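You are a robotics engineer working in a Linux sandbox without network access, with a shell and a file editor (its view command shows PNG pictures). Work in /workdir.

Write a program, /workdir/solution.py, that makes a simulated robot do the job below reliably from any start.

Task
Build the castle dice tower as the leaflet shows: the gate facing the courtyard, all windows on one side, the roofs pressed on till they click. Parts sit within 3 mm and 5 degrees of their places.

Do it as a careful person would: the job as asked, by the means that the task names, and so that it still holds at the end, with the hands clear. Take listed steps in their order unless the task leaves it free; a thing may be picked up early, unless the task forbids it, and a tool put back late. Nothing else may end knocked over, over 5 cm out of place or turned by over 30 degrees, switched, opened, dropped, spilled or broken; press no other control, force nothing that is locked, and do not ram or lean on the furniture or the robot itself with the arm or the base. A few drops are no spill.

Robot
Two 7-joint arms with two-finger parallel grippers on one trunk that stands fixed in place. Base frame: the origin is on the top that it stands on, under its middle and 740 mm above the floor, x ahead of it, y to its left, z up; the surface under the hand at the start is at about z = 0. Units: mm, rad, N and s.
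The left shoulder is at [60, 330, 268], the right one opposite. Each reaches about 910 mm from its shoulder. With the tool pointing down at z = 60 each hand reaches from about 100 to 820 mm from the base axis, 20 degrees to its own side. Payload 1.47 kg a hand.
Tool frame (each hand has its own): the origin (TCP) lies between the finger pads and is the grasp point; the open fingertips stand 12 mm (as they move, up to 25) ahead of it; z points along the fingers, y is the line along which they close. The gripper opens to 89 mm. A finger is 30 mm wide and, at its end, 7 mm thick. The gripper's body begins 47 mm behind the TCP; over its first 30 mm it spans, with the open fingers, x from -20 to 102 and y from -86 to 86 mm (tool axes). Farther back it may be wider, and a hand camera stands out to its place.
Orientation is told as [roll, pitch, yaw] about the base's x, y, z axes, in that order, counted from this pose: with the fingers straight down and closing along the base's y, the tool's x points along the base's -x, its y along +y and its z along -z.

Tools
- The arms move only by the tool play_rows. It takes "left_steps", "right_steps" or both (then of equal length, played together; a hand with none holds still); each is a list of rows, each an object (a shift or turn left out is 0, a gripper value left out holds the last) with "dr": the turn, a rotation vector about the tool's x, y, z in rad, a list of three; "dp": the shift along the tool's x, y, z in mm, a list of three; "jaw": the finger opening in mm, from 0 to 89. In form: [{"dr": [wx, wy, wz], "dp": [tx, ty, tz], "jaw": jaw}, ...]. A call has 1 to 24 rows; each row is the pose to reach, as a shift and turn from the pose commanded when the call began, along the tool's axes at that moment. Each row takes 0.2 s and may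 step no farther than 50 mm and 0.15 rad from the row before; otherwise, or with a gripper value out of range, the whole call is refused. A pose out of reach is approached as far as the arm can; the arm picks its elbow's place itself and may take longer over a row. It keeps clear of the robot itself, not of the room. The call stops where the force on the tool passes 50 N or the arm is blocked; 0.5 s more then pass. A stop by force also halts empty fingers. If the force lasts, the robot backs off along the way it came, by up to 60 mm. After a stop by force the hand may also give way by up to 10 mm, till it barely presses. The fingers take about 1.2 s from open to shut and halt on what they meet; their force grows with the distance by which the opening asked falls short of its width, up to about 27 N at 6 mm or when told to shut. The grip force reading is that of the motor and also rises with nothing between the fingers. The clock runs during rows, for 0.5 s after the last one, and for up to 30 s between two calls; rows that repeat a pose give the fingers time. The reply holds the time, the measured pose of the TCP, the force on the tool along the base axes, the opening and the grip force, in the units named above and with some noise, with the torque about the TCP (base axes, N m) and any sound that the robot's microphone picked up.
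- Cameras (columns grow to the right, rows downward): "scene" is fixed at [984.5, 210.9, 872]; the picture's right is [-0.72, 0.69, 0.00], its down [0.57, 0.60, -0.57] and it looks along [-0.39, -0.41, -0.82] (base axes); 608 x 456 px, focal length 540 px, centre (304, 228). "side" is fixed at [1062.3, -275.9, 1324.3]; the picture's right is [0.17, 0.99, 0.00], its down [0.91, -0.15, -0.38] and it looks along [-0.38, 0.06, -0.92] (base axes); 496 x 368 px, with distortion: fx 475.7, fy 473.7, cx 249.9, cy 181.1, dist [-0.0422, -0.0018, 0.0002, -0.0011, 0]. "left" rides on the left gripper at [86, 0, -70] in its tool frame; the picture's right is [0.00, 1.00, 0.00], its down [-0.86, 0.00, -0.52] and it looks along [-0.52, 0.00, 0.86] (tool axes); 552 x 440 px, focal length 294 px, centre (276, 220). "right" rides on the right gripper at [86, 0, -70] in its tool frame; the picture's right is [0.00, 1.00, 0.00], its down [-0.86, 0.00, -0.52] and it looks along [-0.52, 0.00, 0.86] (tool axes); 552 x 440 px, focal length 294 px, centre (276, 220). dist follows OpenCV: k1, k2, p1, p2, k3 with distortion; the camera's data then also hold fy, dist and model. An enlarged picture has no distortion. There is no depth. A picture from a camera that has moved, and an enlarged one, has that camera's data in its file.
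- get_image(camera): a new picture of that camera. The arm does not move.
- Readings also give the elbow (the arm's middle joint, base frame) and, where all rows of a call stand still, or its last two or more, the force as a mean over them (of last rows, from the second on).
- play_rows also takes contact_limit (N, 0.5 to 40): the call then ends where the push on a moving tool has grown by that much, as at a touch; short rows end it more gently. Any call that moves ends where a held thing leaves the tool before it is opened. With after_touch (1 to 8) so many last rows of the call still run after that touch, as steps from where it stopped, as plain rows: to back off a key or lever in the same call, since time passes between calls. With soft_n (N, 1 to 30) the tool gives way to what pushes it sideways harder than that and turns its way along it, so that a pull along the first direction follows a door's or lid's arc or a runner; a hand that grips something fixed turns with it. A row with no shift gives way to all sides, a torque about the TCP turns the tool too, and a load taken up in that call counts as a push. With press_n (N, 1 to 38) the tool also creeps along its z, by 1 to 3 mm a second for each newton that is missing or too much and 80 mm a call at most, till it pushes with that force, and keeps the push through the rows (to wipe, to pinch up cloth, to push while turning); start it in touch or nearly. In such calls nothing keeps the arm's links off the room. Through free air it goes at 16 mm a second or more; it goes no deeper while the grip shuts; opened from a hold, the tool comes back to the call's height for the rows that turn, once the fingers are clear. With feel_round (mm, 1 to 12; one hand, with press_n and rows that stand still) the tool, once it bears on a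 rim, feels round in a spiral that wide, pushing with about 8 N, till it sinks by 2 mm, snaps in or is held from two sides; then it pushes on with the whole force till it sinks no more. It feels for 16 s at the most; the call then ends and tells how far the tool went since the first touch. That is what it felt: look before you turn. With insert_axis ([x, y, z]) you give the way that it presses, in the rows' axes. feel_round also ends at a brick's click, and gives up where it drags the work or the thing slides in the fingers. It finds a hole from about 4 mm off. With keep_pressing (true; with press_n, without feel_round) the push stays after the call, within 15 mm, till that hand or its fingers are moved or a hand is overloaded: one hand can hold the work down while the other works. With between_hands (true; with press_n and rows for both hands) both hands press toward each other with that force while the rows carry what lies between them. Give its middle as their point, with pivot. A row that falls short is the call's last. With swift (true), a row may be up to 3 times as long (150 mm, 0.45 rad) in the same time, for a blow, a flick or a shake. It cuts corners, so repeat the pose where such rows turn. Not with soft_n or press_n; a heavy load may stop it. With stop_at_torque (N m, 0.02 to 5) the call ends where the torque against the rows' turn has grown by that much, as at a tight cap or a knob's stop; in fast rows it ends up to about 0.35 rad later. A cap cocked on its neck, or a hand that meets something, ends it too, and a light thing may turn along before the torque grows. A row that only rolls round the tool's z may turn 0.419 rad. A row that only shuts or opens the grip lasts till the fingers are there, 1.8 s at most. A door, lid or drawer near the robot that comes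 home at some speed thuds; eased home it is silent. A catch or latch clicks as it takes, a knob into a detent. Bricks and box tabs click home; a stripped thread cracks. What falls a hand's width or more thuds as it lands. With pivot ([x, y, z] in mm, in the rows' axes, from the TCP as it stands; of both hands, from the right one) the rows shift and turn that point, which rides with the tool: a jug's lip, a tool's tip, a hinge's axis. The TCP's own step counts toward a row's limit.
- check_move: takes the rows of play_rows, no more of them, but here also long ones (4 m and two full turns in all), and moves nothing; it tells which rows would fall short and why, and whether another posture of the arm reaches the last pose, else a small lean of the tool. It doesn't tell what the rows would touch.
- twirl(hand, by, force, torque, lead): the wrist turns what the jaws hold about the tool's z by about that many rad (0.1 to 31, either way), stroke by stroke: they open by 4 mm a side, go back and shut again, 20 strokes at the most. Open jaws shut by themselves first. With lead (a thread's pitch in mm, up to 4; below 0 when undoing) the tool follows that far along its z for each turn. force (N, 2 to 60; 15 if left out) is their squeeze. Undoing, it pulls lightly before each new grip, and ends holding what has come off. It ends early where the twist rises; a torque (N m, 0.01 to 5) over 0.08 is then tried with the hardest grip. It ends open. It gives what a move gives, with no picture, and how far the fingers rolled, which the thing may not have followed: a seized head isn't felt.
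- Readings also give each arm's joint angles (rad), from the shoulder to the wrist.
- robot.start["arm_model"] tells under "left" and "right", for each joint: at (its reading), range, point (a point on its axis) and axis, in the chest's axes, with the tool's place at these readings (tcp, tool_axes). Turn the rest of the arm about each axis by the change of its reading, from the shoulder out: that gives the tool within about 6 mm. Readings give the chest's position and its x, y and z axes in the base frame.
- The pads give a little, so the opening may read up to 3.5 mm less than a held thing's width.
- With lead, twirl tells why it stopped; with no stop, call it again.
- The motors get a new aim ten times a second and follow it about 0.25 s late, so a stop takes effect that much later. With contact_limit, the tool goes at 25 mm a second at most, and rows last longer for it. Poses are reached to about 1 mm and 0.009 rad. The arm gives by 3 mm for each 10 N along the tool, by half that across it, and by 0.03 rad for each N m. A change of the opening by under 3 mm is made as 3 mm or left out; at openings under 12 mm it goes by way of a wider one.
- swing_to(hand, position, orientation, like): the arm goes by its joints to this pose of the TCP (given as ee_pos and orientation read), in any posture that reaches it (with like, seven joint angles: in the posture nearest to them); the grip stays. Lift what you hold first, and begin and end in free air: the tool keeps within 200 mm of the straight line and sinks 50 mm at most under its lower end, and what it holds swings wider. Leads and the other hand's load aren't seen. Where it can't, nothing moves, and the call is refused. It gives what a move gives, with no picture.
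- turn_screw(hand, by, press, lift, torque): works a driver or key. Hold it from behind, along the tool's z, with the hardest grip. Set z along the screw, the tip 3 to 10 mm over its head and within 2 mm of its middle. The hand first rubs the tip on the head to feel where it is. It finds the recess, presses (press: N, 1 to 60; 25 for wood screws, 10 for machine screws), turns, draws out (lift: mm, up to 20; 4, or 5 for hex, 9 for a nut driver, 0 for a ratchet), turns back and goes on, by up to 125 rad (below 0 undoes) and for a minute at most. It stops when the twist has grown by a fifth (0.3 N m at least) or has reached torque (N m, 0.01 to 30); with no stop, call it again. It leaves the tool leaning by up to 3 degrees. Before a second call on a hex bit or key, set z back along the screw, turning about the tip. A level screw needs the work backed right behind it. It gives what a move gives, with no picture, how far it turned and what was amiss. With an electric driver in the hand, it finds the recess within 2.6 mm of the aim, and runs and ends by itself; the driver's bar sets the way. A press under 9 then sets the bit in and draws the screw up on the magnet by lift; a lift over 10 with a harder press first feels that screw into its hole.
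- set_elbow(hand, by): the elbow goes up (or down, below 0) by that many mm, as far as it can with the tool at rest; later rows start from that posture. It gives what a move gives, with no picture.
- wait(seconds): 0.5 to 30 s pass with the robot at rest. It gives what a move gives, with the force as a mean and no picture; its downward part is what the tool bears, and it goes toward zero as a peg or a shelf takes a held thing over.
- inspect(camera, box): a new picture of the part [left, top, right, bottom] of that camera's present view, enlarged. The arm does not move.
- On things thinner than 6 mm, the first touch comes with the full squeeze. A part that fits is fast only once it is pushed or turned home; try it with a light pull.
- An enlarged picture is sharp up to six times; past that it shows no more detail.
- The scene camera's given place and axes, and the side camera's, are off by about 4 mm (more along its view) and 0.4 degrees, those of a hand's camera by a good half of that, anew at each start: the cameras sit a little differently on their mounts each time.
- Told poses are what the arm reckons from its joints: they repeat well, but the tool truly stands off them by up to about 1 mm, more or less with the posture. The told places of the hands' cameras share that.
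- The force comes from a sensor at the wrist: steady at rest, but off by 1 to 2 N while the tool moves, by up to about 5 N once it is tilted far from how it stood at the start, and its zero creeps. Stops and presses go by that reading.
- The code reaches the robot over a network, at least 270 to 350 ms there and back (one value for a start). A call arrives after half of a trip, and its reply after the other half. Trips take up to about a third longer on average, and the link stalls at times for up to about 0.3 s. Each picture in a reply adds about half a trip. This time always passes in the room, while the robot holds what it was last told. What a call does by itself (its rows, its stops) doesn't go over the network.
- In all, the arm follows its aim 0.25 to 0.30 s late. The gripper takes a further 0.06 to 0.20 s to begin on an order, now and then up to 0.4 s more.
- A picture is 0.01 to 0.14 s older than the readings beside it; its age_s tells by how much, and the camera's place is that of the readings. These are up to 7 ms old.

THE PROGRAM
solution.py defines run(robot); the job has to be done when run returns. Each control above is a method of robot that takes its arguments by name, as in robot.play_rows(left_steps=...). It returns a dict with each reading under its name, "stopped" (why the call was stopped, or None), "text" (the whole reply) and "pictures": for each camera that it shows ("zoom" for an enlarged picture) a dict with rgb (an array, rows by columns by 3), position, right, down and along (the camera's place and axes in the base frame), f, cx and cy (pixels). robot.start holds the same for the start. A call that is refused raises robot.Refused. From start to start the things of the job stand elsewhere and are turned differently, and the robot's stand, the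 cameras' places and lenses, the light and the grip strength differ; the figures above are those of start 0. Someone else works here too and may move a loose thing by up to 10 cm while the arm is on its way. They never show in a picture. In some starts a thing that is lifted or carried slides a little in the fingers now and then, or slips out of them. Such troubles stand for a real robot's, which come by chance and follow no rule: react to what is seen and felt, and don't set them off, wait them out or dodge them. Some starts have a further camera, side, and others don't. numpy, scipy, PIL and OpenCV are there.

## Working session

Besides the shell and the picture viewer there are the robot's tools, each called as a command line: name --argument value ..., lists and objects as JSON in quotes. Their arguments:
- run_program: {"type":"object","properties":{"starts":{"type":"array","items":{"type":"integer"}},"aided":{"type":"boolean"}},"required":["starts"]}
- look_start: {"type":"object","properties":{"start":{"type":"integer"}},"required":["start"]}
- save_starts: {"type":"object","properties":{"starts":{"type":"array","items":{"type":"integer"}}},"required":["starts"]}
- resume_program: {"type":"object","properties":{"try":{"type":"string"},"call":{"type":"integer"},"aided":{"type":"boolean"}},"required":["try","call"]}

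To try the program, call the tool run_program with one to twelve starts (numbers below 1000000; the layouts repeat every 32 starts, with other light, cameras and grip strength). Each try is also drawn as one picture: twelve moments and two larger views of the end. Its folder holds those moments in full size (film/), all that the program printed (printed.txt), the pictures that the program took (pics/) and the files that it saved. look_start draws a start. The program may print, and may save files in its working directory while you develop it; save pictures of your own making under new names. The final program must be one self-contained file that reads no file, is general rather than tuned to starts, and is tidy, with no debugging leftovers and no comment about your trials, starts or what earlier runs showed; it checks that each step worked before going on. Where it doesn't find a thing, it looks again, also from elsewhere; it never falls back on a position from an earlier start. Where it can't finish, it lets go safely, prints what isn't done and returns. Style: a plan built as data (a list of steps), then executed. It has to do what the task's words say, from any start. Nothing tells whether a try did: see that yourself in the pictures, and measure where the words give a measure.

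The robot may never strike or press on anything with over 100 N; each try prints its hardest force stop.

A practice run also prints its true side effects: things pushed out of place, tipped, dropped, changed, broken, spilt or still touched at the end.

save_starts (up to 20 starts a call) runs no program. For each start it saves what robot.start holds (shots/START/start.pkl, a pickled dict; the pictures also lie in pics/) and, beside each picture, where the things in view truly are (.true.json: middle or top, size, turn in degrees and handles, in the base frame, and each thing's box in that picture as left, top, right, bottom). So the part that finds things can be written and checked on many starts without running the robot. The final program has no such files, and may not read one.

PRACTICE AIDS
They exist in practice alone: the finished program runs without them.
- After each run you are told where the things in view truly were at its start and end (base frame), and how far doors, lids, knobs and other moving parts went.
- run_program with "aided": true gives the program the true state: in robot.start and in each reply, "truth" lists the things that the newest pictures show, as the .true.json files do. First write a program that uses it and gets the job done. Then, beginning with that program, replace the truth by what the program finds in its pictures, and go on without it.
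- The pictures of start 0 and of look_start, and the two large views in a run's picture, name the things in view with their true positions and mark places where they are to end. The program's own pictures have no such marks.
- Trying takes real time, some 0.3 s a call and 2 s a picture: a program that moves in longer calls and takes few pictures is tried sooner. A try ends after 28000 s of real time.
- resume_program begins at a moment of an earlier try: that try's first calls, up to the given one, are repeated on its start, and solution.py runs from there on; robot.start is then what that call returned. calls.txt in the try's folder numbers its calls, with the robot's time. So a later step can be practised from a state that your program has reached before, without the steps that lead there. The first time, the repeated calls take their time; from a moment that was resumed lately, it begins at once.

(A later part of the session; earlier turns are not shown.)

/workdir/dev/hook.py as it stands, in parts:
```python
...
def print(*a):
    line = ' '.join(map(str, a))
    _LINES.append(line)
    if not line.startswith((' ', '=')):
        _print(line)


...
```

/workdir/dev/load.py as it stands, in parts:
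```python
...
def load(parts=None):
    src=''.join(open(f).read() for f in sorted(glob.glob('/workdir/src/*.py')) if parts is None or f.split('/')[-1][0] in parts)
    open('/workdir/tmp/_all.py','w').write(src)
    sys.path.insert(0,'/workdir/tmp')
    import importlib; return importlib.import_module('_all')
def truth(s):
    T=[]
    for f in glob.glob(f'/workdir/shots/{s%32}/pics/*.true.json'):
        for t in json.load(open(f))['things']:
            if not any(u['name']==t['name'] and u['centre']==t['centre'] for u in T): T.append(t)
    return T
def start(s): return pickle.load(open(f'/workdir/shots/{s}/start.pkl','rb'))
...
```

```bash
cd /workdir && cat src/g_builder.py
```

```text
# ------------------------------------------------------------------ building

@dataclass(frozen=True)
class Fitting:
    """How a part goes into or onto the one under it."""
    depth: float  # from the first touch to where it rests
    caught: float  # the depth from which it can no longer stand on the rim
    tilt: tuple = None  # degrees toward x and y with which a square part is dipped in
    force: float = 2.0


@dataclass(frozen=True)
class Step:
    action: str
    kind: str
    on: str = None
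    fitting: Fitting = None
    seats: tuple = ()  # x, y, z and heading in degrees, in the courtyard's frame


class Builder(Table):
    """Carries out the steps."""

    def do(self, step):
        """Repeats the step's action till nothing of it is left, and recovers from mishaps."""
        mishaps = 0
        for _ in range(30):
            if not self.left_of(step):
                return
            try:
                getattr(self, step.action)(step)
            except (Trouble, self.robot.Refused) as trouble:
                print(f"{step.action} {step.kind}: {trouble}")
                self.let_go()
                mishaps += 1
                if mishaps > 7:
                    break
        raise Trouble(f"gave up on the {step.kind}")

    def left_of(self, step):
        """The seats that are still empty, or the roofs that have not clicked."""
        if step.action == "press":
            return [thing for thing in self.all(step.kind) if not thing.clicked]
        taken = [thing.seat for thing in self.all(step.kind) if thing.seat is not None]
        seats = [frame(seat[:3], seat[3] * DEG) for seat in step.seats]
        return [seat for seat in seats if all(apart(seat, other) > 1 for other in taken)]

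    def let_go(self):
        """Puts back what a hand still holds, and lifts the hands off the work."""
        for arm in self.arms:
            try:
                if arm.load:
                    arm.glide(shifted(arm.tool, 30 * UP))
                    self.set_down(arm, arm.origin)
                elif not arm.resting:
                    self.lift_off(arm)
            except (Trouble, self.robot.Refused) as trouble:
                print(f"letting go: {trouble}")

    def lift_off(self, arm):
        """Raises an empty hand if it is near anything."""
        if clearance(carried(arm.tool[None], hand_balls(round(arm.opening))), self.solids())[0] < 14:
            arm.glide(shifted(arm.tool, HOVER * UP))

    # ---- taking and putting down

    def fetch(self, step):
        """Builds one part in, or sets it down in a way that lets it be built in."""
        loose = [thing for thing in self.all(step.kind) if thing.seat is None]
        self.seek([self.courtyard] + ([thing for thing in loose if thing.known] or loose)[:1])
        thing = max((thing for thing in loose if thing.known), key=lambda thing: round(lean(thing.pose)))
        seats = [seat @ turn for seat in self.left_of(step) for turn in equal_turns(thing.shape)]
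        for _ in range(4):
            way, relay = self.choose(thing, [self.courtyard.pose @ seat for seat in seats])
            if self.approach(thing, way):
                break
        else:
            raise Trouble(f"the {thing.kind} shows differently from each side")
        self.take(thing, way)
        if relay is None:
            self.build_in(way.arm, step, seats[way.goal])
        else:
            self.set_down(way.arm, relay)

    def choose(self, thing, goals):
        """The transfer to begin with and, unless it leads to one of the goals, where it sets the part down."""
        plan = partial(best_transfer, self.arms, thing.shape, thing.pose, solids=self.solids(thing))
        sides_unknown = thing.shape.ramp is not None and lean(thing.pose) > 0.2
        way = None if sides_unknown else plan(goals)
        if way:
            return way, None
        places = [place for place in self.free_places(thing) if not sides_unknown or lean(place) < 0.2]
        way = places and plan(places, onward=goals)
        if not way:
            places = [place for place in self.free_places(thing) if lean(place) < lean(thing.pose) - 0.5]
            way = places and plan(places)
        if not way:
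            thing.known = False
            raise Trouble(f"no grip brings the {thing.kind} to its place")
        return way, places[way.goal]

    def approach(self, thing, way):
        """Brings the hand over the part and looks again; tells whether the transfer still suits."""
        arm, planned, corners = way.arm, way.source, thing.shape.corners
        if arm.opening > way.grip.opening + 3:
            arm.jaw(way.grip.opening)
        self.travel(arm, shifted(planned @ way.grip.hold, HOVER * UP))
        self.sight(arm, thing)
        way.source = min(thing.pose @ np.array(equal_turns(thing.shape)), key=partial(angle_between, planned))
        return (norm(apply(way.source, corners) - apply(planned, corners), axis=1).max() < 6 and np.isfinite(
            posture_costs(arm, (way.source @ way.grip.hold)[None], way.grip.opening, self.solids(thing), least=0.3)[0]))

    def take(self, thing, way):
        arm, grip = way.arm, way.grip
        tool, point = way.source @ grip.hold, (0, 0, fingertip(grip.width))
        arm.glide(shifted(tool, (HOVER - 15) * UP), point=point, jaw=grip.opening)
        if abs(arm.opening - grip.opening) > 2:
            arm.jaw(grip.opening)
        arm.glide(tool, pace=4, point=point, contact_limit=5)
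        reached = norm(arm.tool[:3, 3] - tool[:3, 3]) < 2.5
        if reached:
            arm.jaw(0)
        if not reached or abs(arm.opening - grip.width) > 1.8:
            arm.jaw(grip.opening)
            arm.glide(shifted(arm.tool, HOVER * UP))
            thing.known = False
            raise Trouble(f"the fingers did not get hold of the {thing.kind}")
        hold = inv(inv(arm.tool) @ way.source)
        centring = (inv(grip.hold) - inv(hold))[1, 3]
        arm.grip = replace(grip, hold=hold @ frame((0, -centring, 0)))
        arm.load, arm.origin = thing, way.source
        arm.glide(shifted(arm.tool, HOVER * UP))

    def release(self, arm):
        width, arm.load = arm.grip.width, None
        arm.jaw(width + 2 * RELEASE)
        arm.glide(shifted(arm.tool, HOVER * UP))

    def set_down(self, arm, place):
        thing = arm.load
        self.travel(arm, shifted(place, HOVER * UP) @ arm.grip.hold)
        self.measure_load(arm, arm.look(thing.shape.surroundings(thing.pose, 15)))
        arm.aim(shifted(place, 15 * UP))
        arm.carry(shifted(place, -5 * UP), pace=1, contact_limit=2)
        self.release(arm)
        thing.pose = place

    # ---- building in

    def measure_load(self, arm, view):
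        """Measures how the part sits in the fingers."""
        thing = arm.load
        others, about = self.occluders(arm, thing), arm.tool @ frame((0, 0, fingertip(arm.grip.width) - 8))
        twist = 3 * thing.shape.wobble
        result = fit(view, thing.shape, thing.pose, (1, 0.3, 0.1, 0.004, 0.02, twist), others, about)
        if result.quality < CERTAIN:
            start = best_start(view, thing.shape, thing.pose, (6, 0, 10, 0, 0.3, 0), others, about)
            slid = fit(view, thing.shape, thing.pose, (5, 0.3, 8, 0.004, 0.3, twist), others, about, start)
            if slid.quality > result.quality + 0.08:
                result = slid
        if result.quality > DOUBTFUL:
            arm.holds_at(result.pose)

    def follow(self, arm, view, host):
        """Refits a built part that should be about where it was; tells whether it is."""
        others = self.occluders(arm, host)
        start = best_start(view, host.shape, host.pose, (5, 5, 0, 0, 0, 0.05), others)
        result = fit(view, host.shape, host.pose, (5, 5, 0.01, 1e-5, 1e-5, 0.1), others, start=start)
        if result.quality > DOUBTFUL:
            self.relocate(host, result.pose)
        return result.quality > DOUBTFUL

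    def target(self, host, seat, fitting):
        """The seat's pose now. A square part takes its heading from its host, any other from the courtyard."""
        pose = host.pose @ inv(host.seat) @ seat
        return pose if fitting.tilt else frame(pose[:3, 3], heading(self.courtyard.pose @ seat))

    def mouth_seen(self, arm, host, seat, fitting):
        """Looks at the held part and its host together; gives the pose in which it would just touch."""
        thing = arm.load
        for _ in range(3):
            mouth = shifted(self.target(host, seat, fitting), fitting.depth * UP)
            view = arm.look(np.r_[thing.shape.surroundings(thing.pose, 6), Shape.circle(*mouth[:3, 3], 40)])
            self.measure_load(arm, view)
            if self.follow(arm, view, host):
                return shifted(self.target(host, seat, fitting), fitting.depth * UP)
            arm.glide(shifted(arm.tool, 30 * UP))
            self.courtyard.known = False
            self.seek([self.courtyard])
            self.travel(arm, shifted(self.target(host, seat, fitting), HOVER * UP) @ arm.grip.hold)
        raise Trouble(f"the {host.kind} does not show under the {thing.kind}")

    def build_in(self, arm, step, seat):
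        thing, fitting = arm.load, step.fitting
        host = min(self.all(step.on), key=lambda host: apart(host.seat, seat))
        self.travel(arm, shifted(self.target(host, seat, fitting), HOVER * UP) @ arm.grip.hold)
        mouth = self.mouth_seen(arm, host, seat, fitting)
        for attempt in range(8):
            if attempt or not fitting.tilt:
                arm.carry(shifted(mouth, (12 if fitting.tilt else 7) * UP))
                mouth = self.mouth_seen(arm, host, seat, fitting)
            if (self.dip_in if fitting.tilt else self.drop_in)(arm, mouth, fitting, attempt):
                break
            arm.glide(shifted(arm.tool, 6 * UP))
        else:
            raise Trouble(f"the {thing.kind} does not go into its place")
        self.release(arm)
        self.confirm(arm, thing, host, seat, fitting)

    def dip_in(self, arm, mouth, fitting, attempt):
        """Dips a square part's low corner into the socket, slides it till it drops in and sets it upright."""
        side = (-1) ** (len(self.built()) + attempt)
        along, across = side * DEG * np.array(fitting.tilt)
        start = mouth @ frame((-1.5 * side, -1.5 * side, 0), pitch=along, roll=-across)
        arm.carry(shifted(start, 20 * UP))
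        arm.aim(shifted(start, 7 * UP))
        arm.carry(shifted(start, -8 * UP), pace=1, contact_limit=fitting.force)
        for slides in range(5):
            if mouth[2, 3] - arm.load.pose[2, 3] > fitting.caught:
                break
            if slides == 4 or arm.load.pose[2, 3] > mouth[2, 3] + 5:
                return False
            shift = np.round((inv(arm.tool) @ mouth)[:3, :3] @ (side, side, 0))
            arm.bear_down([{"dp": [0, 0, 0]}] + [{"dp": shift.tolist()}] * 5, 3)
        turn = to_vector(inv(arm.tool) @ mouth @ arm.grip.hold)[3:]
        arm.bear_down([{"dr": (turn * min(1, k / 6)).tolist()} for k in range(1, 11)], 4,
                      pivot=inv(arm.grip.hold)[:3, 3].tolist())
        return mouth[2, 3] - arm.load.pose[2, 3] > 3

    def drop_in(self, arm, mouth, fitting, attempt):
        """Lowers a round part straight onto its peg or into its hole; later attempts aim a little aside."""
        mouth = mouth @ frame(yaw=attempt * np.pi / 2) @ frame((0.25 * max(0, attempt - 1), 0, 0), -attempt * np.pi / 2)
        arm.aim(shifted(mouth, 4 * UP))
        arm.carry(shifted(mouth, -(fitting.depth + 4) * UP), pace=1, contact_limit=fitting.force)
        return mouth[2, 3] - arm.load.pose[2, 3] > fitting.caught

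    def confirm(self, arm, thing, host, seat, fitting):
        """Looks whether the part sits in its seat, and counts it as built in if so."""
        thing.pose = self.target(host, seat, fitting)
        view = arm.look(thing.shape.surroundings(thing.pose, 22))
        self.follow(arm, view, host)
        target, others = self.target(host, seat, fitting), self.occluders(arm, thing)
        start = best_start(view, thing.shape, target, (3, 3, 0, 0, 0, 0.1 * bool(thing.shape.turns)), others)
        result = fit(view, thing.shape, target, (3, 3, 0.3, *[thing.shape.wobble] * 2, 0.1), others, start=start)
        shift, turn = np.split(to_vector(inv(target) @ result.pose), 2)
        thing.pose, thing.known = result.pose, result.quality > DOUBTFUL
        if not thing.known or norm(shift) > 2.8 or abs(turn[2]) * bool(thing.shape.turns) > 4 * DEG:
            raise Trouble(f"the {thing.kind} does not sit right")
        thing.seat, thing.pose = seat, frame((*result.pose[:2, 3], target[2, 3]), heading(result.pose))

    def press(self, step):
        """Presses one roof home with the shut fingers, harder each time, till it clicks."""
        roof = self.left_of(step)[0]
        tip = apply(roof.pose, roof.shape.corners[:, 2].max() * UP)
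        tools = np.array([frame(tip, yaw, tilt) @ DOWN @ frame((0, 0, -fingertip(0)))
                          for yaw, tilt in product(np.arange(0, 360, 15) * DEG, (0, -0.2, 0.2))])
        costs = np.array([posture_costs(arm, tools, 0, self.solids(*self.all(step.kind))) + arm.resting
                          + [0.3 * angle_between(arm.tool, tool) + 10 * lean(tool @ DOWN) for tool in tools]
                          for arm in self.arms])
        if not np.isfinite(costs.min()):
            raise Trouble("no hand reaches the roof's tip")
        which, how = np.unravel_index(costs.argmin(), costs.shape)
        arm, tool = self.arms[which], tools[how]
        if arm.opening > 2:
            arm.jaw(0)
        self.travel(arm, shifted(tool, 25 * UP))
        for force in (18, 28, 38):
            arm.glide(shifted(tool, 4 * UP))
            roof.clicked = "snap" in arm.glide(shifted(tool, -17 * UP), pace=1, contact_limit=force)["text"]
            if roof.clicked:
                break
        arm.glide(shifted(tool, 25 * UP))
        if not roof.clicked:
            raise Trouble("the roof did not click")


# ------------------------------------------------------------------ the leaflet's plan

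FLOOR = COURT_TOP - SOCKET_DEPTH
STOREY = Fitting(SOCKET_DEPTH, caught=1.8, tilt=(2, 2))
POLE = Fitting(12, caught=4)

PLAN = [
    Step("fetch", "pillar", "courtyard", Fitting(SOCKET_DEPTH, caught=2.5, tilt=(4, 4)),
         ((PILLAR_X, -SIDE_Y, FLOOR, 0), (PILLAR_X, SIDE_Y, FLOOR, 0))),
    Step("fetch", "short rampart", "courtyard", Fitting(SOCKET_DEPTH, caught=2.6, tilt=(2, 4)),
         ((PILLAR_X, 0, FLOOR, 90),)),
    Step("fetch", "long rampart", "courtyard", Fitting(SOCKET_DEPTH, caught=2.8, tilt=(1.5, 4)),
         ((RAMPART_X, -SIDE_Y, FLOOR, 0), (RAMPART_X, SIDE_Y, FLOOR, 0))),
    Step("fetch", "gatehouse", "courtyard", STOREY, ((TOWER_X, 0, FLOOR, 0),)),
    Step("fetch", "beige storey", "gatehouse", STOREY, ((TOWER_X, 0, 62, 0),)),
    Step("fetch", "purple storey", "beige storey", STOREY, ((TOWER_X, 0, 104, 0),)),
    Step("fetch", "crown", "purple storey", STOREY, ((TOWER_X, 0, 146, 0),)),
    Step("fetch", "roof", "crown", Fitting(4.8, caught=3, force=6),
         tuple((TOWER_X + x, y, 181.2, 0) for x, y in product((-PEG_XY, PEG_XY), repeat=2))),
    Step("press", "roof"),
    Step("fetch", "red pennant", "pillar", POLE, ((PILLAR_X, -SIDE_Y, 40, 0),)),
    Step("fetch", "yellow pennant", "pillar", POLE, ((PILLAR_X, SIDE_Y, 40, 0),)),
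]

KIT = {  # what lies where, the larger things first
    "courtyard": ["courtyard"],
    "orange tray": ["orange tray", "purple storey", "beige storey", "gatehouse", "crown"],
    "white tray": ["white tray", *2 * ["long rampart"], "short rampart", *4 * ["roof"], *2 * ["pillar"],
                   "red pennant", "yellow pennant"],
}


def run(robot):
    builder = Builder(robot, [Thing(kind, home) for home, kinds in KIT.items() for kind in kinds])
    try:
        builder.survey()
        for step in PLAN:
            builder.do(step)
    except (Trouble, robot.Refused) as trouble:
        print(f"Stopped: {trouble}")
    try:
        builder.park()
    except (Trouble, robot.Refused) as trouble:
        print(f"The arms are not parked: {trouble}")
    undone = [f"{step.action} {step.kind}" for step in PLAN if builder.left_of(step)]
    print("Not done: " + ", ".join(undone) if undone else "The castle is built.")
```

```bash
cd /workdir && ls runs/014_start0 runs/014_start26; cat dev/show.py dev/sum.py dev/sub.py; awk '/== crown/{f=1} f' runs/014_start0/dev.txt | cut -c1-220 | head -150
```

```text
runs/014_start0:
calls.txt
dev.txt
film
film.png
log.pkl
pics
printed.txt
solution.py

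runs/014_start26:
calls.txt
dev.txt
film
film.png
log.pkl
pics
printed.txt
solution.py
"""show.py run i j k ... : overlays of logged looks"""
import sys; sys.path.insert(0,'/workdir/dev')
from load import *; from views import *
M=load('abcd')
L=pickle.load(open(f'/workdir/runs/{sys.argv[1]}/log.pkl','rb')); ims=[]
raw='raw' in sys.argv
for i in [int(a) for a in sys.argv[2:] if a!='raw']:
    e=L[i]; v=view_of(M,e); items=[]
    for who,k,p0,p1,q in e['fits']:
        if k not in M.SHAPES or raw: continue
        oth=[(M.SHAPES[kk],p) for kk,p,_,_ in e['things'] if not (kk==k and M.apart(p,p0)<15)]+[(M.fingers_shape(round(e['opening'])),e['tool'])]
        items.append((M.SHAPES[k],p1,oth,(0,255,0) if q>.62 else (0,0,255)))
    im=draw(v,items); cv2.putText(im,f"{i} {e['who']} "+' '.join(f'{f[4]:.2f}' for f in e['fits'][:6]),(4,16),0,.5,(255,255,0),1); ims.append(im)
sheet(ims,3 if len(ims)!=4 else 2,'/workdir/tmp/a.png')
"""compact summary of a run: one line a part"""
import sys,re
for run in sys.argv[1:]:
    print('#####',run); cur=''
    last=''
    for l in open(f'/workdir/runs/{run}/dev.txt'):
        l=l.rstrip(); t=l.split()
        m=re.match(r'\s+#(\d+) t(\d+)',l)
        if m: last=f'#{m[1]} t{m[2]}'
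        if l.startswith('=='):
            print(cur); cur=last+' '+re.sub(r' w[\d.]+ from.*','',l[3:]).replace('  ',' ').replace('tilt ','')+':'
        elif not l.startswith(' '): cur+=f' !!{last} '+l
        elif m and 'heard' in l: cur+=' ['+re.search(r"heard: ([^']*)",l)[1]+']'
        elif t[0].startswith('#') and t[1]=='look': cur+=f' L{t[2]}' if t[3] in('sight','overview') else ''
        elif t[0] in('sight','follow','confirm','measure_load'): cur+=' '+t[0][0]+re.search(r'q(\d\.\d+)',l)[1].lstrip('0')
        elif t[0]=='in': cur+=' <'+('ok' if 'True' in l else 'miss')+' '+re.search(r'd\[(.*?)\]',l)[1].split()[2]+'>'
        elif 'REFUSED' in l: cur+=' REFUSED'
    print(cur,last)
def sub(p,*pairs):
    p='/workdir/src/'+p; s=open(p).read()
    for a,b in zip(pairs[::2],pairs[1::2]):
        assert s.count(a)==1,(p,a,s.count(a)); s=s.replace(a,b)
    open(p,'w').write(s)
== crown  right c0.1 tilt 0>0 w56 from [ 493.06 -549.76    3.5 ] h1.6 l0.0 to [ 545.34 -266.43  145.87] h170.8 l0.1 (0s)
    #226 t427 r play_ move<travel n3  p[ 545.4 -265.3  237.3] F[-0.1  0.1 -0.1] o64.1  
    #227 t429 r swing move<travel n1  p[ 492.1 -550.7   88.8] F[0.  0.3 0.1] o64.1  
    #229 look 38 sight
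      sight crown q0.00 d[-0.39  0.08  0.01] r[ 0.   -0.    0.12]
      search crown 2s 0.19@521,-542 0.18@532,-537 0.23@571,-550L 0.22@569,-546L 0.20@573,-559L 0.10@522,-550
fetch crown: the crown is not where it was
    #230 t436 r swing move<travel n1  p[ 543.3 -575.6  285. ] F[0.2 0.2 0.1] o64.1  
    #231 t437 r play_ jaw<hover_over n1  p[ 543.6 -575.3  284.9] F[0.1 0.5 0. ] o88.9  
    #233 look 39 overview
      search crown 4s 0.90@563,-549 0.90@563,-549 0.58@563,-549L 0.55@564,-549L 0.42@569,-558 0.37@520,-542
      seen crown [ 563.47 -548.55    3.41] h81.9 l0.1
== crown  right c0.0 tilt 0>0 w56 from [ 563.47 -548.55    3.41] h81.9 l0.1 to [ 545.34 -266.43  145.87] h170.8 l0.1 (0s)
    #234 t444 r play_ jaw<approach n1  p[ 543.6 -575.2  284.9] F[-0.1  0.4  0.2] o68.0  
    #235 t447 r swing move<travel n1  p[ 563.4 -548.7   89.4] F[-0.2  0.3  0. ] o68.0  
    #237 look 40 sight
      sight crown q0.90 d[-0.52 -1.58  0.22] r[ 0.1  -0.15 -0.08]
      seen crown [ 564.96 -549.29    3.64] h81.8 l0.1
    #238 t451 r play_ take<fetch n3  p[ 565.5 -548.9   74.4] F[-0.1  0.3  0.1] o68.0  
    #239 t454 r play_ take<fetch n12 {'contact_limit': 5} p[ 565.5 -549.3   33.8] F[-0.2  0.1  0.4] o68.0  
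    #240 t456 r play_ jaw<take n1  p[ 565.3 -549.3   33.8] F[-0.2  0.3  0.6] o56.2  
    #241 t458 r play_ take<fetch n4  p[ 565.5 -548.9   89.4] F[-0.1  0.1 -0.1] o56.2  
    #242 t461 r swing move<travel n1  p[ 545.5 -266.4  230.6] F[0.1 0.  0. ] o56.2  
    #244 look 41 mouth_seen
      measure_load crown q0.76 d[-0.16  0.13 -0.2 ] r[ 0.02 -0.05 -0.02]
      measure_load crown q0.76 d[-0.06  0.13 -0.29] r[ 0.02 -0.12 -0.02]
      follow purple storey q0.97 d[ 0.08 -0.31 -0.  ] r[0.   0.   0.05]
    #245 t465 r play_ dip_in<build_in n3  p[ 545.4 -266.5  201.7] F[ 0.3  0.1 -0.1] o56.2  
         rel d[-1.07 -1.43 19.53] r[-2.42  2.5  -0.06]
    #246 t467 r play_ aim<dip_in n3  p[ 546.1 -266.6  188.8] F[ 0.   0.1 -0.1] o56.2  
         rel d[-1.5  -1.02  6.61] r[-1.63  1.98  0.08]
    #247 t470 r play_ dip_in<build_in n18 {'contact_limit': 2.0} p[ 545.8 -265.6  181.5] F[-0.5 -0.2  0.5] o56.2  stopped in row 11 (right hand): the force on the tool changed by as much as was asked; the
         rel d[-1.2  -1.78 -0.69] r[-1.28  2.26  0.02]
    #248 t472 r play_ dip_in<build_in n6 {'press_n': 3} p[ 545.3 -266.7  177.6] F[-0.3  0.2  2. ] o56.2  
         rel d[-0.82 -0.58 -4.6 ] r[-1.22  2.15  0.02]
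    #249 t475 r play_ dip_in<build_in n10 {'press_n': 4} p[ 546.7 -266.1  176. ] F[-0.4  0.   2.9] o56.2  
         rel d[-1.01 -0.75 -6.23] r[-0.02  0.09 -0.  ]
   in crown attempt 0 True d[-1.01 -0.75 -6.23] r[-0.02  0.09 -0.  ]
    #250 t476 r play_ jaw<release n1  p[ 546.6 -266.   174.4] F[0.1 0.3 0.2] o64.1  
    #251 t478 r play_ release<build_in n4  p[ 545.9 -266.1  229.4] F[0.1 0.2 0.3] o64.1  
    #253 look 42 confirm
      follow purple storey q0.58 d[ 0.51 -0.17 -0.  ] r[ 0.    0.   -0.37]
      confirm crown q0.88 d[-0.32 -0.14 -0.2 ] r[-0.02  0.01  0.29]
== roof  right c3.4 tilt 42>75 w21 from [507.2   57.82  16.74] h112.5 l116.8 to [ 527.23 -241.21  181.13] h-54.2 l0.1 (9s)
    #254 t491 r play_ jaw<approach n1  p[ 546.  -266.1  229.2] F[0.2 0.3 0.2] o33.1  
    #255 t492 r play_ move<travel n3  p[ 545.6 -266.6  259.9] F[0.  0.1 0.3] o33.1  
    #256 t496 r swing move<travel n1  p[514.   42.4  87.8] F[0.3 0.  0.2] o33.1  
    #258 look 43 sight
      sight roof q0.85 d[ 2.23 -1.22 -0.53] r[ 0.02 -0.04  0.01]
      search roof 1s 0.85@506,59L 0.23@508,54 0.18@508,44 0.20@508,52L 0.17@514,52L 0.15@507,45L
      seen roof [505.5   58.72  14.99] h112.5 l116.8
== roof  right c4.0 tilt 27>90 w21 from [505.5   58.72  14.99] h112.5 l116.8 to [ 520.18 -284.64  181.12] h-129.2 l0.1 (4s)
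    #259 t504 r swing move<travel n1  p[510.6  45.5  88.1] F[0.3 0.4 0.1] o33.1  
    #261 look 44 sight
      sight roof q0.76 d[-0.33 -0.13  0.52] r[-0.38 -0.09 -0.19]
      search roof 1s 0.76@506,58L 0.25@507,55 0.18@509,49 0.18@507,54L 0.16@503,49L 0.16@518,50L
      seen roof [505.62  58.1   15.06] h112.9 l116.7
    #262 t509 r play_ take<fetch n3  p[510.9  45.5  73.2] F[0.1 0.3 0. ] o33.1  
    #263 t512 r play_ take<fetch n13 {'contact_limit': 5} p[511.4  45.1  32.8] F[ 0.  -0.1  1.5] o33.1  
    #264 t514 r play_ jaw<take n1  p[511.6  45.1  33.2] F[0.5 0.3 1.7] o20.5  
    #265 t515 r play_ take<fetch n4  p[511.7  44.8  87.5] F[0.4 0.1 0.4] o20.5  
    #266 t517 r play_ move<travel n3  p[511.9  45.2 118.1] F[0.1 0.1 0. ] o20.5  
    #267 REFUSED swing_to it found no way there; nothing moved
    #268 t519 r play_ move<travel n3  p[512.1  44.8  87.3] F[0.1 0.  0.2] o20.5  
    #269 REFUSED swing_to it found no way there; nothing moved
    #270 t521 r play_ move<travel n4  p[511.8  44.6 147.5] F[0.2 0.3 0.2] o20.5  
    #271 REFUSED swing_to it found no way there; nothing moved
    #272 t523 r play_ move<travel n3  p[511.3  45.2 117.5] F[0.2 0.4 0. ] o20.5  
    #273 REFUSED swing_to it found no way there; nothing moved
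    #274 t525 r play_ move<travel n5  p[512.2  45.1 188. ] F[ 0.3  0.  -0.1] o20.5  
    #275 t530 r swing move<travel n1  p[ 506.8 -302.3  341. ] F[1.4 0.5 1. ] o20.5  
    #276 t532 r play_ move<travel n5  p[ 506.  -301.4  241. ] F[1.3 0.3 0.8] o20.5  
    #278 look 45 mouth_seen
      measure_load roof q0.81 d[-0.03  0.25 -0.01] r[2.73 0.3  0.  ]
      measure_load roof q0.70 d[-0.33  0.23  0.3 ] r[ 1.67 -0.85 -0.01]
      follow crown q0.50 d[ 1.21  0.87 -0.  ] r[ 0. -0.  2.]
    #279 t536 r play_ build_in<fetch n4  p[ 506.8 -303.3  197.8] F[1.1 0.5 1.1] o20.5  
    #281 look 46 mouth_seen
      measure_load roof q0.79 d[0.   0.06 0.01] r[ 0.32  0.08 -0.  ]
      measure_load roof q0.79 d[ 0.1   0.05 -0.09] r[ 0.33  0.05 -0.  ]
      follow crown q0.58 d[-1.67 -0.37  0.  ] r[-0.   -0.   -2.47]
    #282 t540 r play_ aim<drop_in n3  p[ 506.6 -301.7  194.4] F[1.4 0.3 1.1] o20.5  
         rel d[-0.04 -0.34  3.69] r[ 0.2  -0.12 -0.45]
    #283 t542 r play_ drop_in<build_in n16 {'contact_limit': 6} p[ 506.7 -301.8  192.9] F[1.2 0.5 2.1] o20.5  stopped in row 7 (right hand): the force on the tool changed by as much as was asked; the 
         rel d[-0.06 -0.23  2.34] r[ 0.31  0.28 -0.35]
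   in roof attempt 0 False d[-0.06 -0.23  2.34] r[ 0.31  0.28 -0.35]
    #284 t543 r play_ build_in<fetch n3  p[ 506.5 -301.6  198.9] F[1.3 0.2 1.1] o20.5  
    #285 t545 r play_ build_in<fetch n3  p[ 507.6 -302.6  198. ] F[1.4 0.4 1. ] o20.5  
    #287 look 47 mouth_seen
      measure_load roof q0.77 d[ 0.01 -0.01  0.01] r[-0.04 -0.02 -0.  ]
      measure_load roof q0.77 d[ 0.06 -0.01 -0.04] r[-0.03 -0.03 -0.  ]
      follow crown q0.55 d[ 0.38 -0.05  0.  ] r[-0.    0.    0.01]
    #288 t548 r play_ aim<drop_in n3  p[ 506.6 -301.9  194.6] F[1.2 0.3 1. ] o20.5  
         rel d[0.01 0.07 3.76] r[ 0.02 -0.47 -0.33]
    #289 t550 r play_ drop_in<build_in n16 {'contact_limit': 6} p[ 506.9 -302.2  193.1] F[1.2 0.3 1.9] o20.5  stopped in row 7 (right hand): the force on the tool changed by as much as was asked; the 
         rel d[0.02 0.5  2.4 ] r[ 0.1  -0.1  -0.34]
   in roof attempt 1 False d[0.02 0.5  2.4 ] r[ 0.1  -0.1  -0.34]
    #290 t552 r play_ build_in<fetch n3  p[ 506.3 -301.6  198.6] F[1.4 0.6 1.1] o20.5  
    #291 t553 r play_ build_in<fetch n3  p[ 507.4 -302.2  197.5] F[1.5 0.4 1.1] o20.5  
    #293 look 48 mouth_seen
      measure_load roof q0.77 d[ 0.01  0.02 -0.03] r[ 0.02  0.01 -0.  ]
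      measure_load roof q0.77 d[ 0.14  0.02 -0.15] r[ 0.02 -0.03  0.  ]
      follow crown q0.58 d[-0.28 -0.09  0.  ] r[-0.   -0.    0.02]
    #294 t557 r play_ aim<drop_in n3  p[ 507.1 -302.   195.3] F[1.3 0.4 1. ] o20.5  
         rel d[-0.08  0.05  4.76] r[0.23 0.38 0.45]
    #295 t559 r play_ drop_in<build_in n15 {'contact_limit': 6} p[ 507.  -302.7  192.7] F[1.2 0.5 1.7] o20.5  stopped in row 7 (right hand): the force on the tool changed by as much as was asked; the 
         rel d[0.53 0.58 2.16] r[0.4  0.38 0.05]
   in roof attempt 2 False d[0.53 0.58 2.16] r[0.4  0.38 0.05]
    #296 t561 r play_ build_in<fetch n3  p[ 506.8 -302.5  198.7] F[1.3 0.4 1.2] o20.5  
    #297 t562 r play_ build_in<fetch n3  p[ 507.7 -302.1  197.6] F[1.5 0.3 1. ] o20.5  
    #299 look 49 mouth_seen
      measure_load roof q0.78 d[ 0.01 -0.03 -0.  ] r[-0.14  0.11 -0.01]
      measure_load roof q0.78 d[ 0.11 -0.03 -0.11] r[-0.15  0.07 -0.01]
      follow crown q0.48 d[-0.02  0.05  0.  ] r[-0.   -0.    0.33]
    #300 t566 r play_ aim<drop_in n3  p[ 506.7 -301.   195.4] F[1.3 0.4 1. ] o20.5  
         rel d[-0.64 -0.98  4.7 ] r[-0.22  0.11 -0.01]
    #301 t567 r play_ aim<drop_in n3  p[ 507.  -302.7  193.8] F[1.3 0.5 1. ] o20.5  
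         rel d[0.44 0.15 3.3 ] r[-0.15  0.61  0.44]
    #302 t569 r play_ aim<drop_in n3  p[ 505.9 -301.9  194.9] F[1.1 0.5 1. ] o20.5  
         rel d[ 0.56 -1.03  4.2 ] r[-0.22  0.12 -0.01]
    #303 t571 r play_ drop_in<build_in n16 {'contact_limit': 6} p[ 506.1 -301.9  192.7] F[1.1 0.2 2.2] o20.5  stopped in row 7 (right hand): the force on the tool changed by as much as was asked; the 
         rel d[ 0.4  -0.92  2.15] r[0.08 0.48 0.16]
   in roof attempt 3 False d[ 0.4  -0.92  2.15] r[0.08 0.48 0.16]
    #304 t573 r play_ build_in<fetch n3  p[ 506.1 -302.   198.8] F[1.4 0.6 1.1] o20.5  
    #305 t574 r play_ build_in<fetch n3  p[ 507.6 -302.   198. ] F[1.2 0.5 1.1] o20.5  
    #307 look 50 mouth_seen
      measure_load roof q0.77 d[ 0.02 -0.   -0.  ] r[-0.05 -0.01 -0.  ]
      measure_load roof q0.77 d[ 0.13 -0.01 -0.12] r[-0.06 -0.04  0.  ]
      follow crown q0.55 d[0.16 0.08 0.  ] r[-0.   -0.   -0.26]
    #308 t578 r play_ aim<drop_in n3  p[ 507.  -302.8  194.4] F[1.2 0.3 1.3] o20.5  
         rel d[0.48 0.46 3.64] r[-0.12 -0.05  0.45]
    #309 t579 r play_ aim<drop_in n3  p[ 506.2 -301.8  194.7] F[1.3 0.3 0.9] o20.5  
         rel d[ 0.21 -0.44  3.94] r[-0.12 -0.04 -0.46]
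    #310 t580 r play_ aim<drop_in n3  p[ 506.4 -303.7  194.6] F[1.4 0.5 0.9] o20.5  
         rel d[1.56 0.51 3.84] r[-0.12 -0.05  0.57]
    #311 t583 r play_ drop_in<build_in n16 {'contact_limit': 6} p[ 506.5 -303.7  192.8] F[1.2 0.6 1.9] o20.5  stopped in row 6 (right hand): the force on the tool changed by as much as was asked; the 
         rel d[1.45 0.77 2.24] r[0.09 0.47 0.16]
   in roof attempt 4 False d[1.45 0.77 2.24] r[0.09 0.47 0.16]
    #312 t584 r play_ build_in<fetch n3  p[ 507.3 -303.   198.7] F[1.2 0.3 0.9] o20.5  
    #313 t586 r play_ build_in<fetch n3  p[ 505.6 -303.2  197.7] F[1.3 0.4 0.9] o20.5  
    #315 look 51 mouth_seen
      measure_load roof q0.78 d[ 0.01  0.01 -0.01] r[-0.01  0.03 -0.  ]
      measure_load roof q0.78 d[ 0.07  0.   -0.08] r[-0.02  0.02 -0.  ]
      follow crown q0.57 d[-0.09  0.43  0.  ] r[-0.   -0.   -0.13]
    #316 t589 r play_ aim<drop_in n3  p[ 507.6 -303.1  195.1] F[1.1 0.4 0.7] o20.5  
         rel d[0.03 0.84 4.32] r[ 0.05 -0.03  0.63]
    #317 t591 r play_ drop_in<build_in n15 {'contact_limit': 6} p[ 507.8 -303.3  193. ] F[1.  0.3 1.9] o20.5  stopped in row 5 (right hand): the force on the tool changed by as much as was asked; the 
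         rel d[0.06 1.13 2.23] r[0.04 0.   0.63]
   in roof attempt 5 False d[0.06 1.13 2.23] r[0.04 0.   0.63]
    #318 t592 r play_ build_in<fetch n3  p[ 507.4 -303.   198.8] F[1.2 0.4 0.8] o20.5  
```

```bash
cd /workdir && python dev/show.py 014_start0 43 44 45 46 47 48 && python -c "
from PIL import Image; print(Image.open('tmp/a.png').size)"; cat dev/load.py | head -60
```

```text
(1656, 880)
import glob,pickle,json,sys,time
G={}
def load(parts=None):
    src=''.join(open(f).read() for f in sorted(glob.glob('/workdir/src/*.py')) if parts is None or f.split('/')[-1][0] in parts)
    open('/workdir/tmp/_all.py','w').write(src)
    sys.path.insert(0,'/workdir/tmp')
    import importlib; return importlib.import_module('_all')
def truth(s):
    T=[]
    for f in glob.glob(f'/workdir/shots/{s%32}/pics/*.true.json'):
        for t in json.load(open(f))['things']:
            if not any(u['name']==t['name'] and u['centre']==t['centre'] for u in T): T.append(t)
    return T
def start(s): return pickle.load(open(f'/workdir/shots/{s}/start.pkl','rb'))
def draw(view,items,im=None,gamma=.8):
    import cv2,numpy as np
    if im is None: im=(255*(view.rgb[...,::-1]/255.)**gamma).astype('u1').copy()
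    for it in items:
        shape,pose=it[:2]; others=it[2] if len(it)>2 else ()
        _,px,_=view.edge_points(shape,pose,others)
        for u in px: cv2.circle(im,tuple(np.round(u*16).astype(int)),13,(0,255,0) if len(it)<4 else it[3],-1,cv2.LINE_AA,4)
    return im
def sheet(ims,n,out,size=None):
    import cv2,numpy as np
    size=size or ims[0].shape[1::-1]
    ims=[cv2.resize(i,size,interpolation=cv2.INTER_AREA) for i in ims]
    while len(ims)%n: ims.append(ims[0]*0)
    cv2.imwrite(out,np.vstack([np.hstack(ims[i:i+n]) for i in range(0,len(ims),n)]))
```

View /workdir/tmp/a.png

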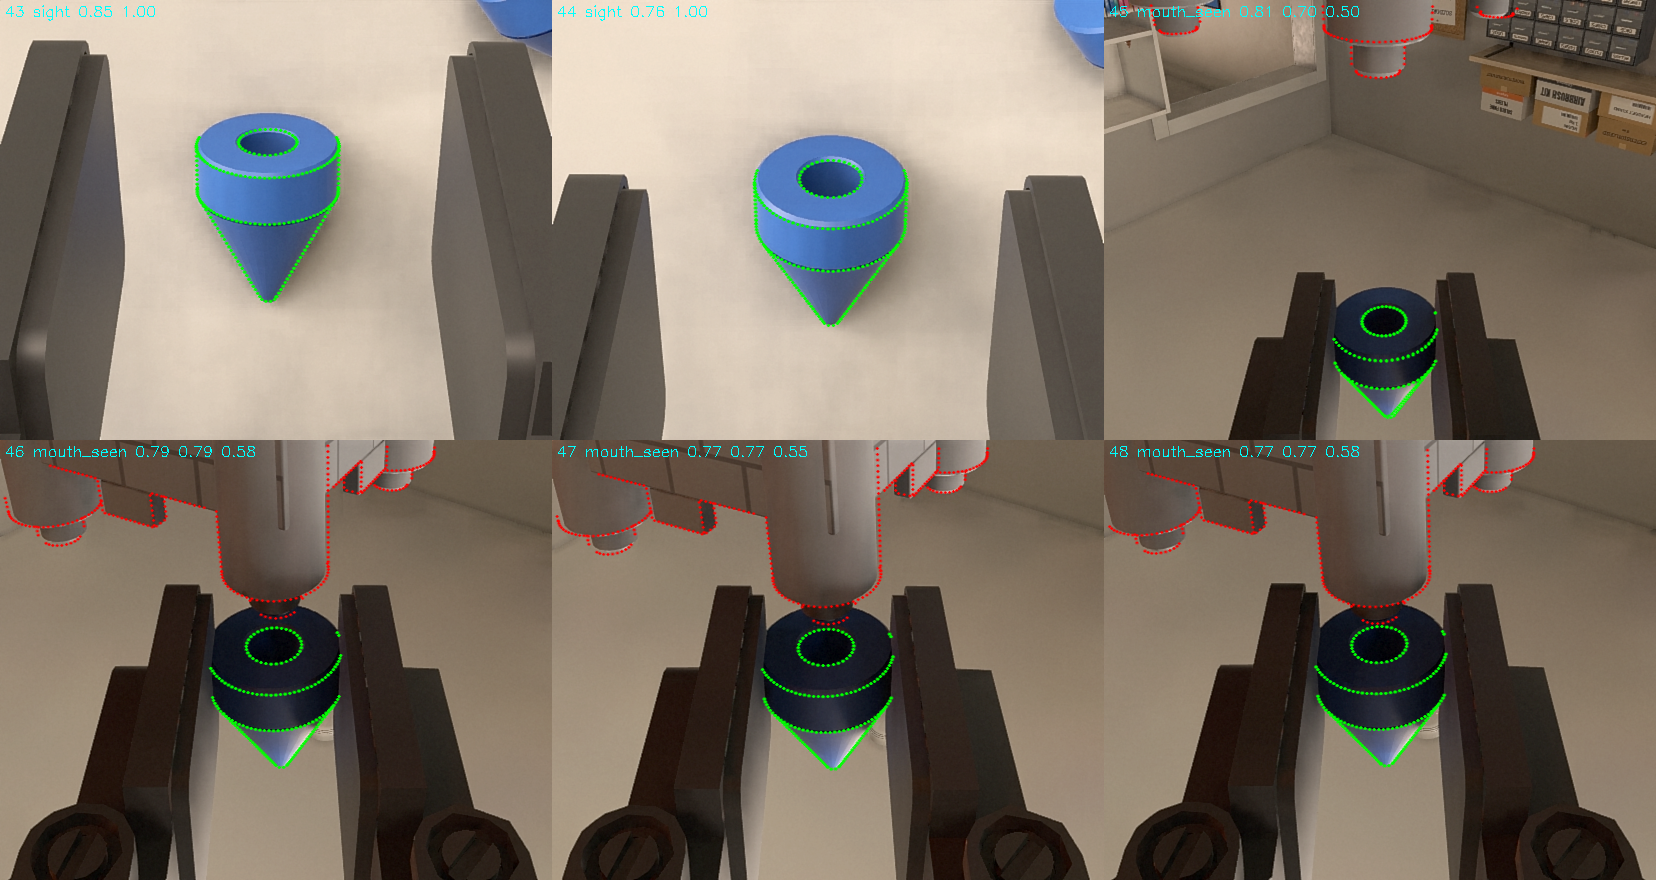

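```bash
cd /workdir && head -8 runs/014_start0/calls.txt; sed -n 248,278p runs/014_start0/calls.txt | cut -c1-160; cat dev/views.py; python - <<'E'
import pickle,json
s=pickle.load(open('/workdir/shots/0/start.pkl','rb'))
print(s.keys()); print({k:v for k,v in s['pictures']['left'].items() if k!='rgb'})
import sys; sys.path.insert(0,'dev')
from load import *
for t in truth(0):
    if 'roof' in t['name'] or 'crown' in t['name'] or 'penn' in t['name']: print(t)
E
```

```text
1 3.2 s swing_to
2 6.4 s swing_to
3 6.7 s get_image
4 15.9 s swing_to
5 17.2 s wait
6 17.4 s inspect
7 18.8 s get_image
8 21.5 s swing_to
248 471.7 s play_rows
249 474.6 s play_rows
250 476.1 s play_rows
251 477.8 s play_rows
252 479.1 s wait
253 479.4 s inspect
254 490.9 s play_rows
255 492.4 s play_rows
256 496.1 s swing_to
257 497.5 s wait
258 497.8 s inspect
259 504.3 s swing_to
260 505.6 s wait
261 506.0 s inspect
262 508.7 s play_rows
263 512.2 s play_rows
264 513.8 s play_rows
265 515.4 s play_rows
266 517.0 s play_rows
267 518.9 s play_rows
268 520.9 s play_rows
269 522.8 s play_rows
270 525.1 s play_rows
271 530.5 s swing_to
272 532.3 s play_rows
273 533.7 s wait
274 534.1 s inspect
275 536.0 s play_rows
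276 537.4 s wait
277 537.7 s inspect
278 539.5 s play_rows
import pickle,cv2,numpy as np
def view_of(M,e):
    return M.View(dict(f=e['f'],cx=e['cx'],cy=e['cy'],rgb=cv2.imdecode(e['png'],1)),e['pose'],e['mat'])
KIND={'courtyard':'courtyard','gatehouse':'gatehouse','beige':'beige storey','purple':'purple storey','crown':'crown','long':'long rampart','short':'short rampart','pillar':'pillar','red':'red pennant','yellow':'yellow pennant','roof':'roof'}
def kind_of(t): return [v for k,v in KIND.items() if k in t['name'].split()][0]
def true_pose(M,t):
    k=kind_of(t); sh=M.SHAPES[k]; yaw=np.radians(t['yaw'])
    if k=='short rampart': yaw+=np.pi/2
    rot=M.frame(yaw=yaw)
    if t['tilt']>20: rot=M.frame(yaw=yaw)@M.frame(pitch=np.radians(t['tilt']))
    return M.shifted(rot,np.array(t['centre'])-M.apply(rot,sh.middle))
dict_keys(['stopped', 'text', 't', 'left_ee_pos', 'left_orientation', 'left_wrist_force', 'left_moment', 'left_opening', 'left_gripper_force', 'left_joint angles', 'left_elbow', 'right_ee_pos', 'right_orientation', 'right_wrist_force', 'right_moment', 'right_opening', 'right_gripper_force', 'right_joint angles', 'right_elbow', 'chest position', 'chest axes', 'pictures', 'arm_model'])
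{'position': array([297.6,  76.1, 367.1]), 'right': array([ 0.0016,  1.    , -0.001 ]), 'down': array([ 8.553e-01, -8.000e-04,  5.181e-01]), 'along': array([ 0.5181, -0.0016, -0.8553]), 'f': 294.1, 'cx': 276.0, 'cy': 220.0, 'age_s': 0.019}
{'name': 'battlement crown', 'centre': [494.0, -550.0, 24.0], 'size': [60.0, 60.0, 40.0], 'yaw': 92.0, 'tilt': 0, 'foot_top_z': [4.0, 44.0], 'box': [116, 175, 139, 199]}
{'name': 'red pennant', 'centre': [465.0, 125.0, 30.0], 'size': [24.0, 5.0, 52.0], 'yaw': 90.0, 'tilt': 2, 'foot_top_z': [3.0, 56.0], 'box': [344, 141, 354, 147]}
{'name': 'yellow pennant', 'centre': [465.0, 190.0, 30.0], 'size': [24.0, 5.0, 52.0], 'yaw': 90.0, 'tilt': 2, 'foot_top_z': [3.0, 56.0], 'box': [365, 138, 374, 145]}
{'name': 'blue turret roof', 'centre': [533.0, 5.0, 17.0], 'size': [21.0, 21.0, 26.0], 'yaw': 90.0, 'tilt': 0, 'foot_top_z': [4.0, 30.0], 'box': [310, 170, 318, 177]}
{'name': 'blue turret roof', 'centre': [511.0, 48.0, 11.0], 'size': [21.0, 21.0, 26.0], 'yaw': -99.0, 'tilt': 117, 'foot_top_z': [-6.0, 28.0], 'box': [323, 160, 332, 167]}
{'name': 'blue turret roof', 'centre': [542.0, 94.0, 11.0], 'size': [21.0, 21.0, 26.0], 'yaw': -59.0, 'tilt': 117, 'foot_top_z': [-6.0, 28.0], 'box': [341, 166, 348, 175]}
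{'name': 'blue turret roof', 'centre': [533.0, 170.0, 17.0], 'size': [21.0, 21.0, 26.0], 'yaw': 90.0, 'tilt': 0, 'foot_top_z': [4.0, 30.0], 'box': [363, 162, 370, 169]}
```

```bash
cd /workdir && for r in 014_start0 014_start26; do echo $r; grep -A3 -E "look [0-9]+ sight" runs/$r/dev.txt | grep -E "seen" | cut -c1-100; done; ls runs/013_start0 runs/012_start1
```

```text
014_start0
      seen pillar [465.05  -0.02   3.75] h90.0 l0.3
      seen pillar [464.15  54.37   3.24] h0.0 l0.6
      seen short rampart [650.09 168.94   4.58] h90.2 l0.2
      seen long rampart [594.62  49.72   4.1 ] h90.1 l0.2
      seen long rampart [649.44  49.38   3.99] h90.3 l0.5
      seen long rampart [648.97  49.41   3.92] h-89.9 l0.5
      seen gatehouse [ 489.94 -429.52    2.78] h91.6 l0.2
      seen beige storey [ 613.43 -546.54    2.82] h91.5 l0.2
      seen purple storey [ 609.96 -426.56    2.92] h91.5 l0.1
      seen crown [ 564.96 -549.29    3.64] h81.8 l0.1
      seen roof [505.5   58.72  14.99] h112.5 l116.8
      seen roof [505.62  58.1   15.06] h112.9 l116.7
      seen roof [503.45  56.91  14.68] h-60.1 l116.8
      seen roof [503.04  57.24  14.96] h121.7 l116.8
      seen roof [503.13  57.42  15.11] h-57.5 l117.0
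      seen roof [503.05  58.25  15.01] h-57.3 l117.1
      seen roof [504.06  59.09  15.27] h120.6 l117.2
      seen roof [503.31  59.51  14.95] h-57.1 l117.3
      seen roof [502.75  60.17  15.19] h123.3 l117.1
014_start26
      seen pillar [457.69  63.56   3.04] h0.3 l0.4
      seen pillar [457.64   9.08   3.27] h90.4 l0.4
      seen short rampart [642.09 179.4    4.81] h90.4 l0.5
      seen short rampart [642.68 193.17   6.26] h89.8 l0.4
      seen short rampart [642.36 185.22   5.17] h89.9 l0.1
      seen short rampart [453.73  27.63   3.42] h59.9 l0.2
      seen short rampart [453.82  27.75   3.82] h60.0 l0.4
      seen short rampart [452.81  25.23   4.18] h-119.7 l0.3
      seen long rampart [587.62  60.49   3.87] h90.5 l0.7
      seen long rampart [641.59  60.09   3.51] h90.3 l0.2
      seen gatehouse [ 484.82 -412.73    2.83] h93.8 l0.2
      seen beige storey [ 612.95 -524.34    2.7 ] h93.8 l0.1
      seen purple storey [ 604.12 -404.64    3.02] h93.8 l0.2
      seen crown [ 492.9  -532.27    3.4 ] h93.9 l0.2
      seen crown [ 568.07 -506.21    3.36] h86.5 l0.3
      seen roof [492.48 116.21  15.56] h93.9 l116.9
      seen roof [492.66 117.24  14.41] h-86.9 l116.9
      seen roof [493.68 118.12  14.61] h-88.4 l116.9
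      seen roof [495.95 119.69  14.67] h87.2 l116.6
      seen roof [494.43 120.97  14.46] h-90.5 l116.5
      seen roof [497.45 122.61  13.54] h-94.4 l116.3
      seen roof [496.84 122.8   13.73] h85.6 l116.5
      seen roof [496.22 123.77  14.62] h86.9 l116.6
runs/012_start1:
calls.txt
film
film.png
log.pkl
pics
printed.txt
solution.py

runs/013_start0:
calls.txt
film
film.png
log.pkl
pics
printed.txt
solution.py
```

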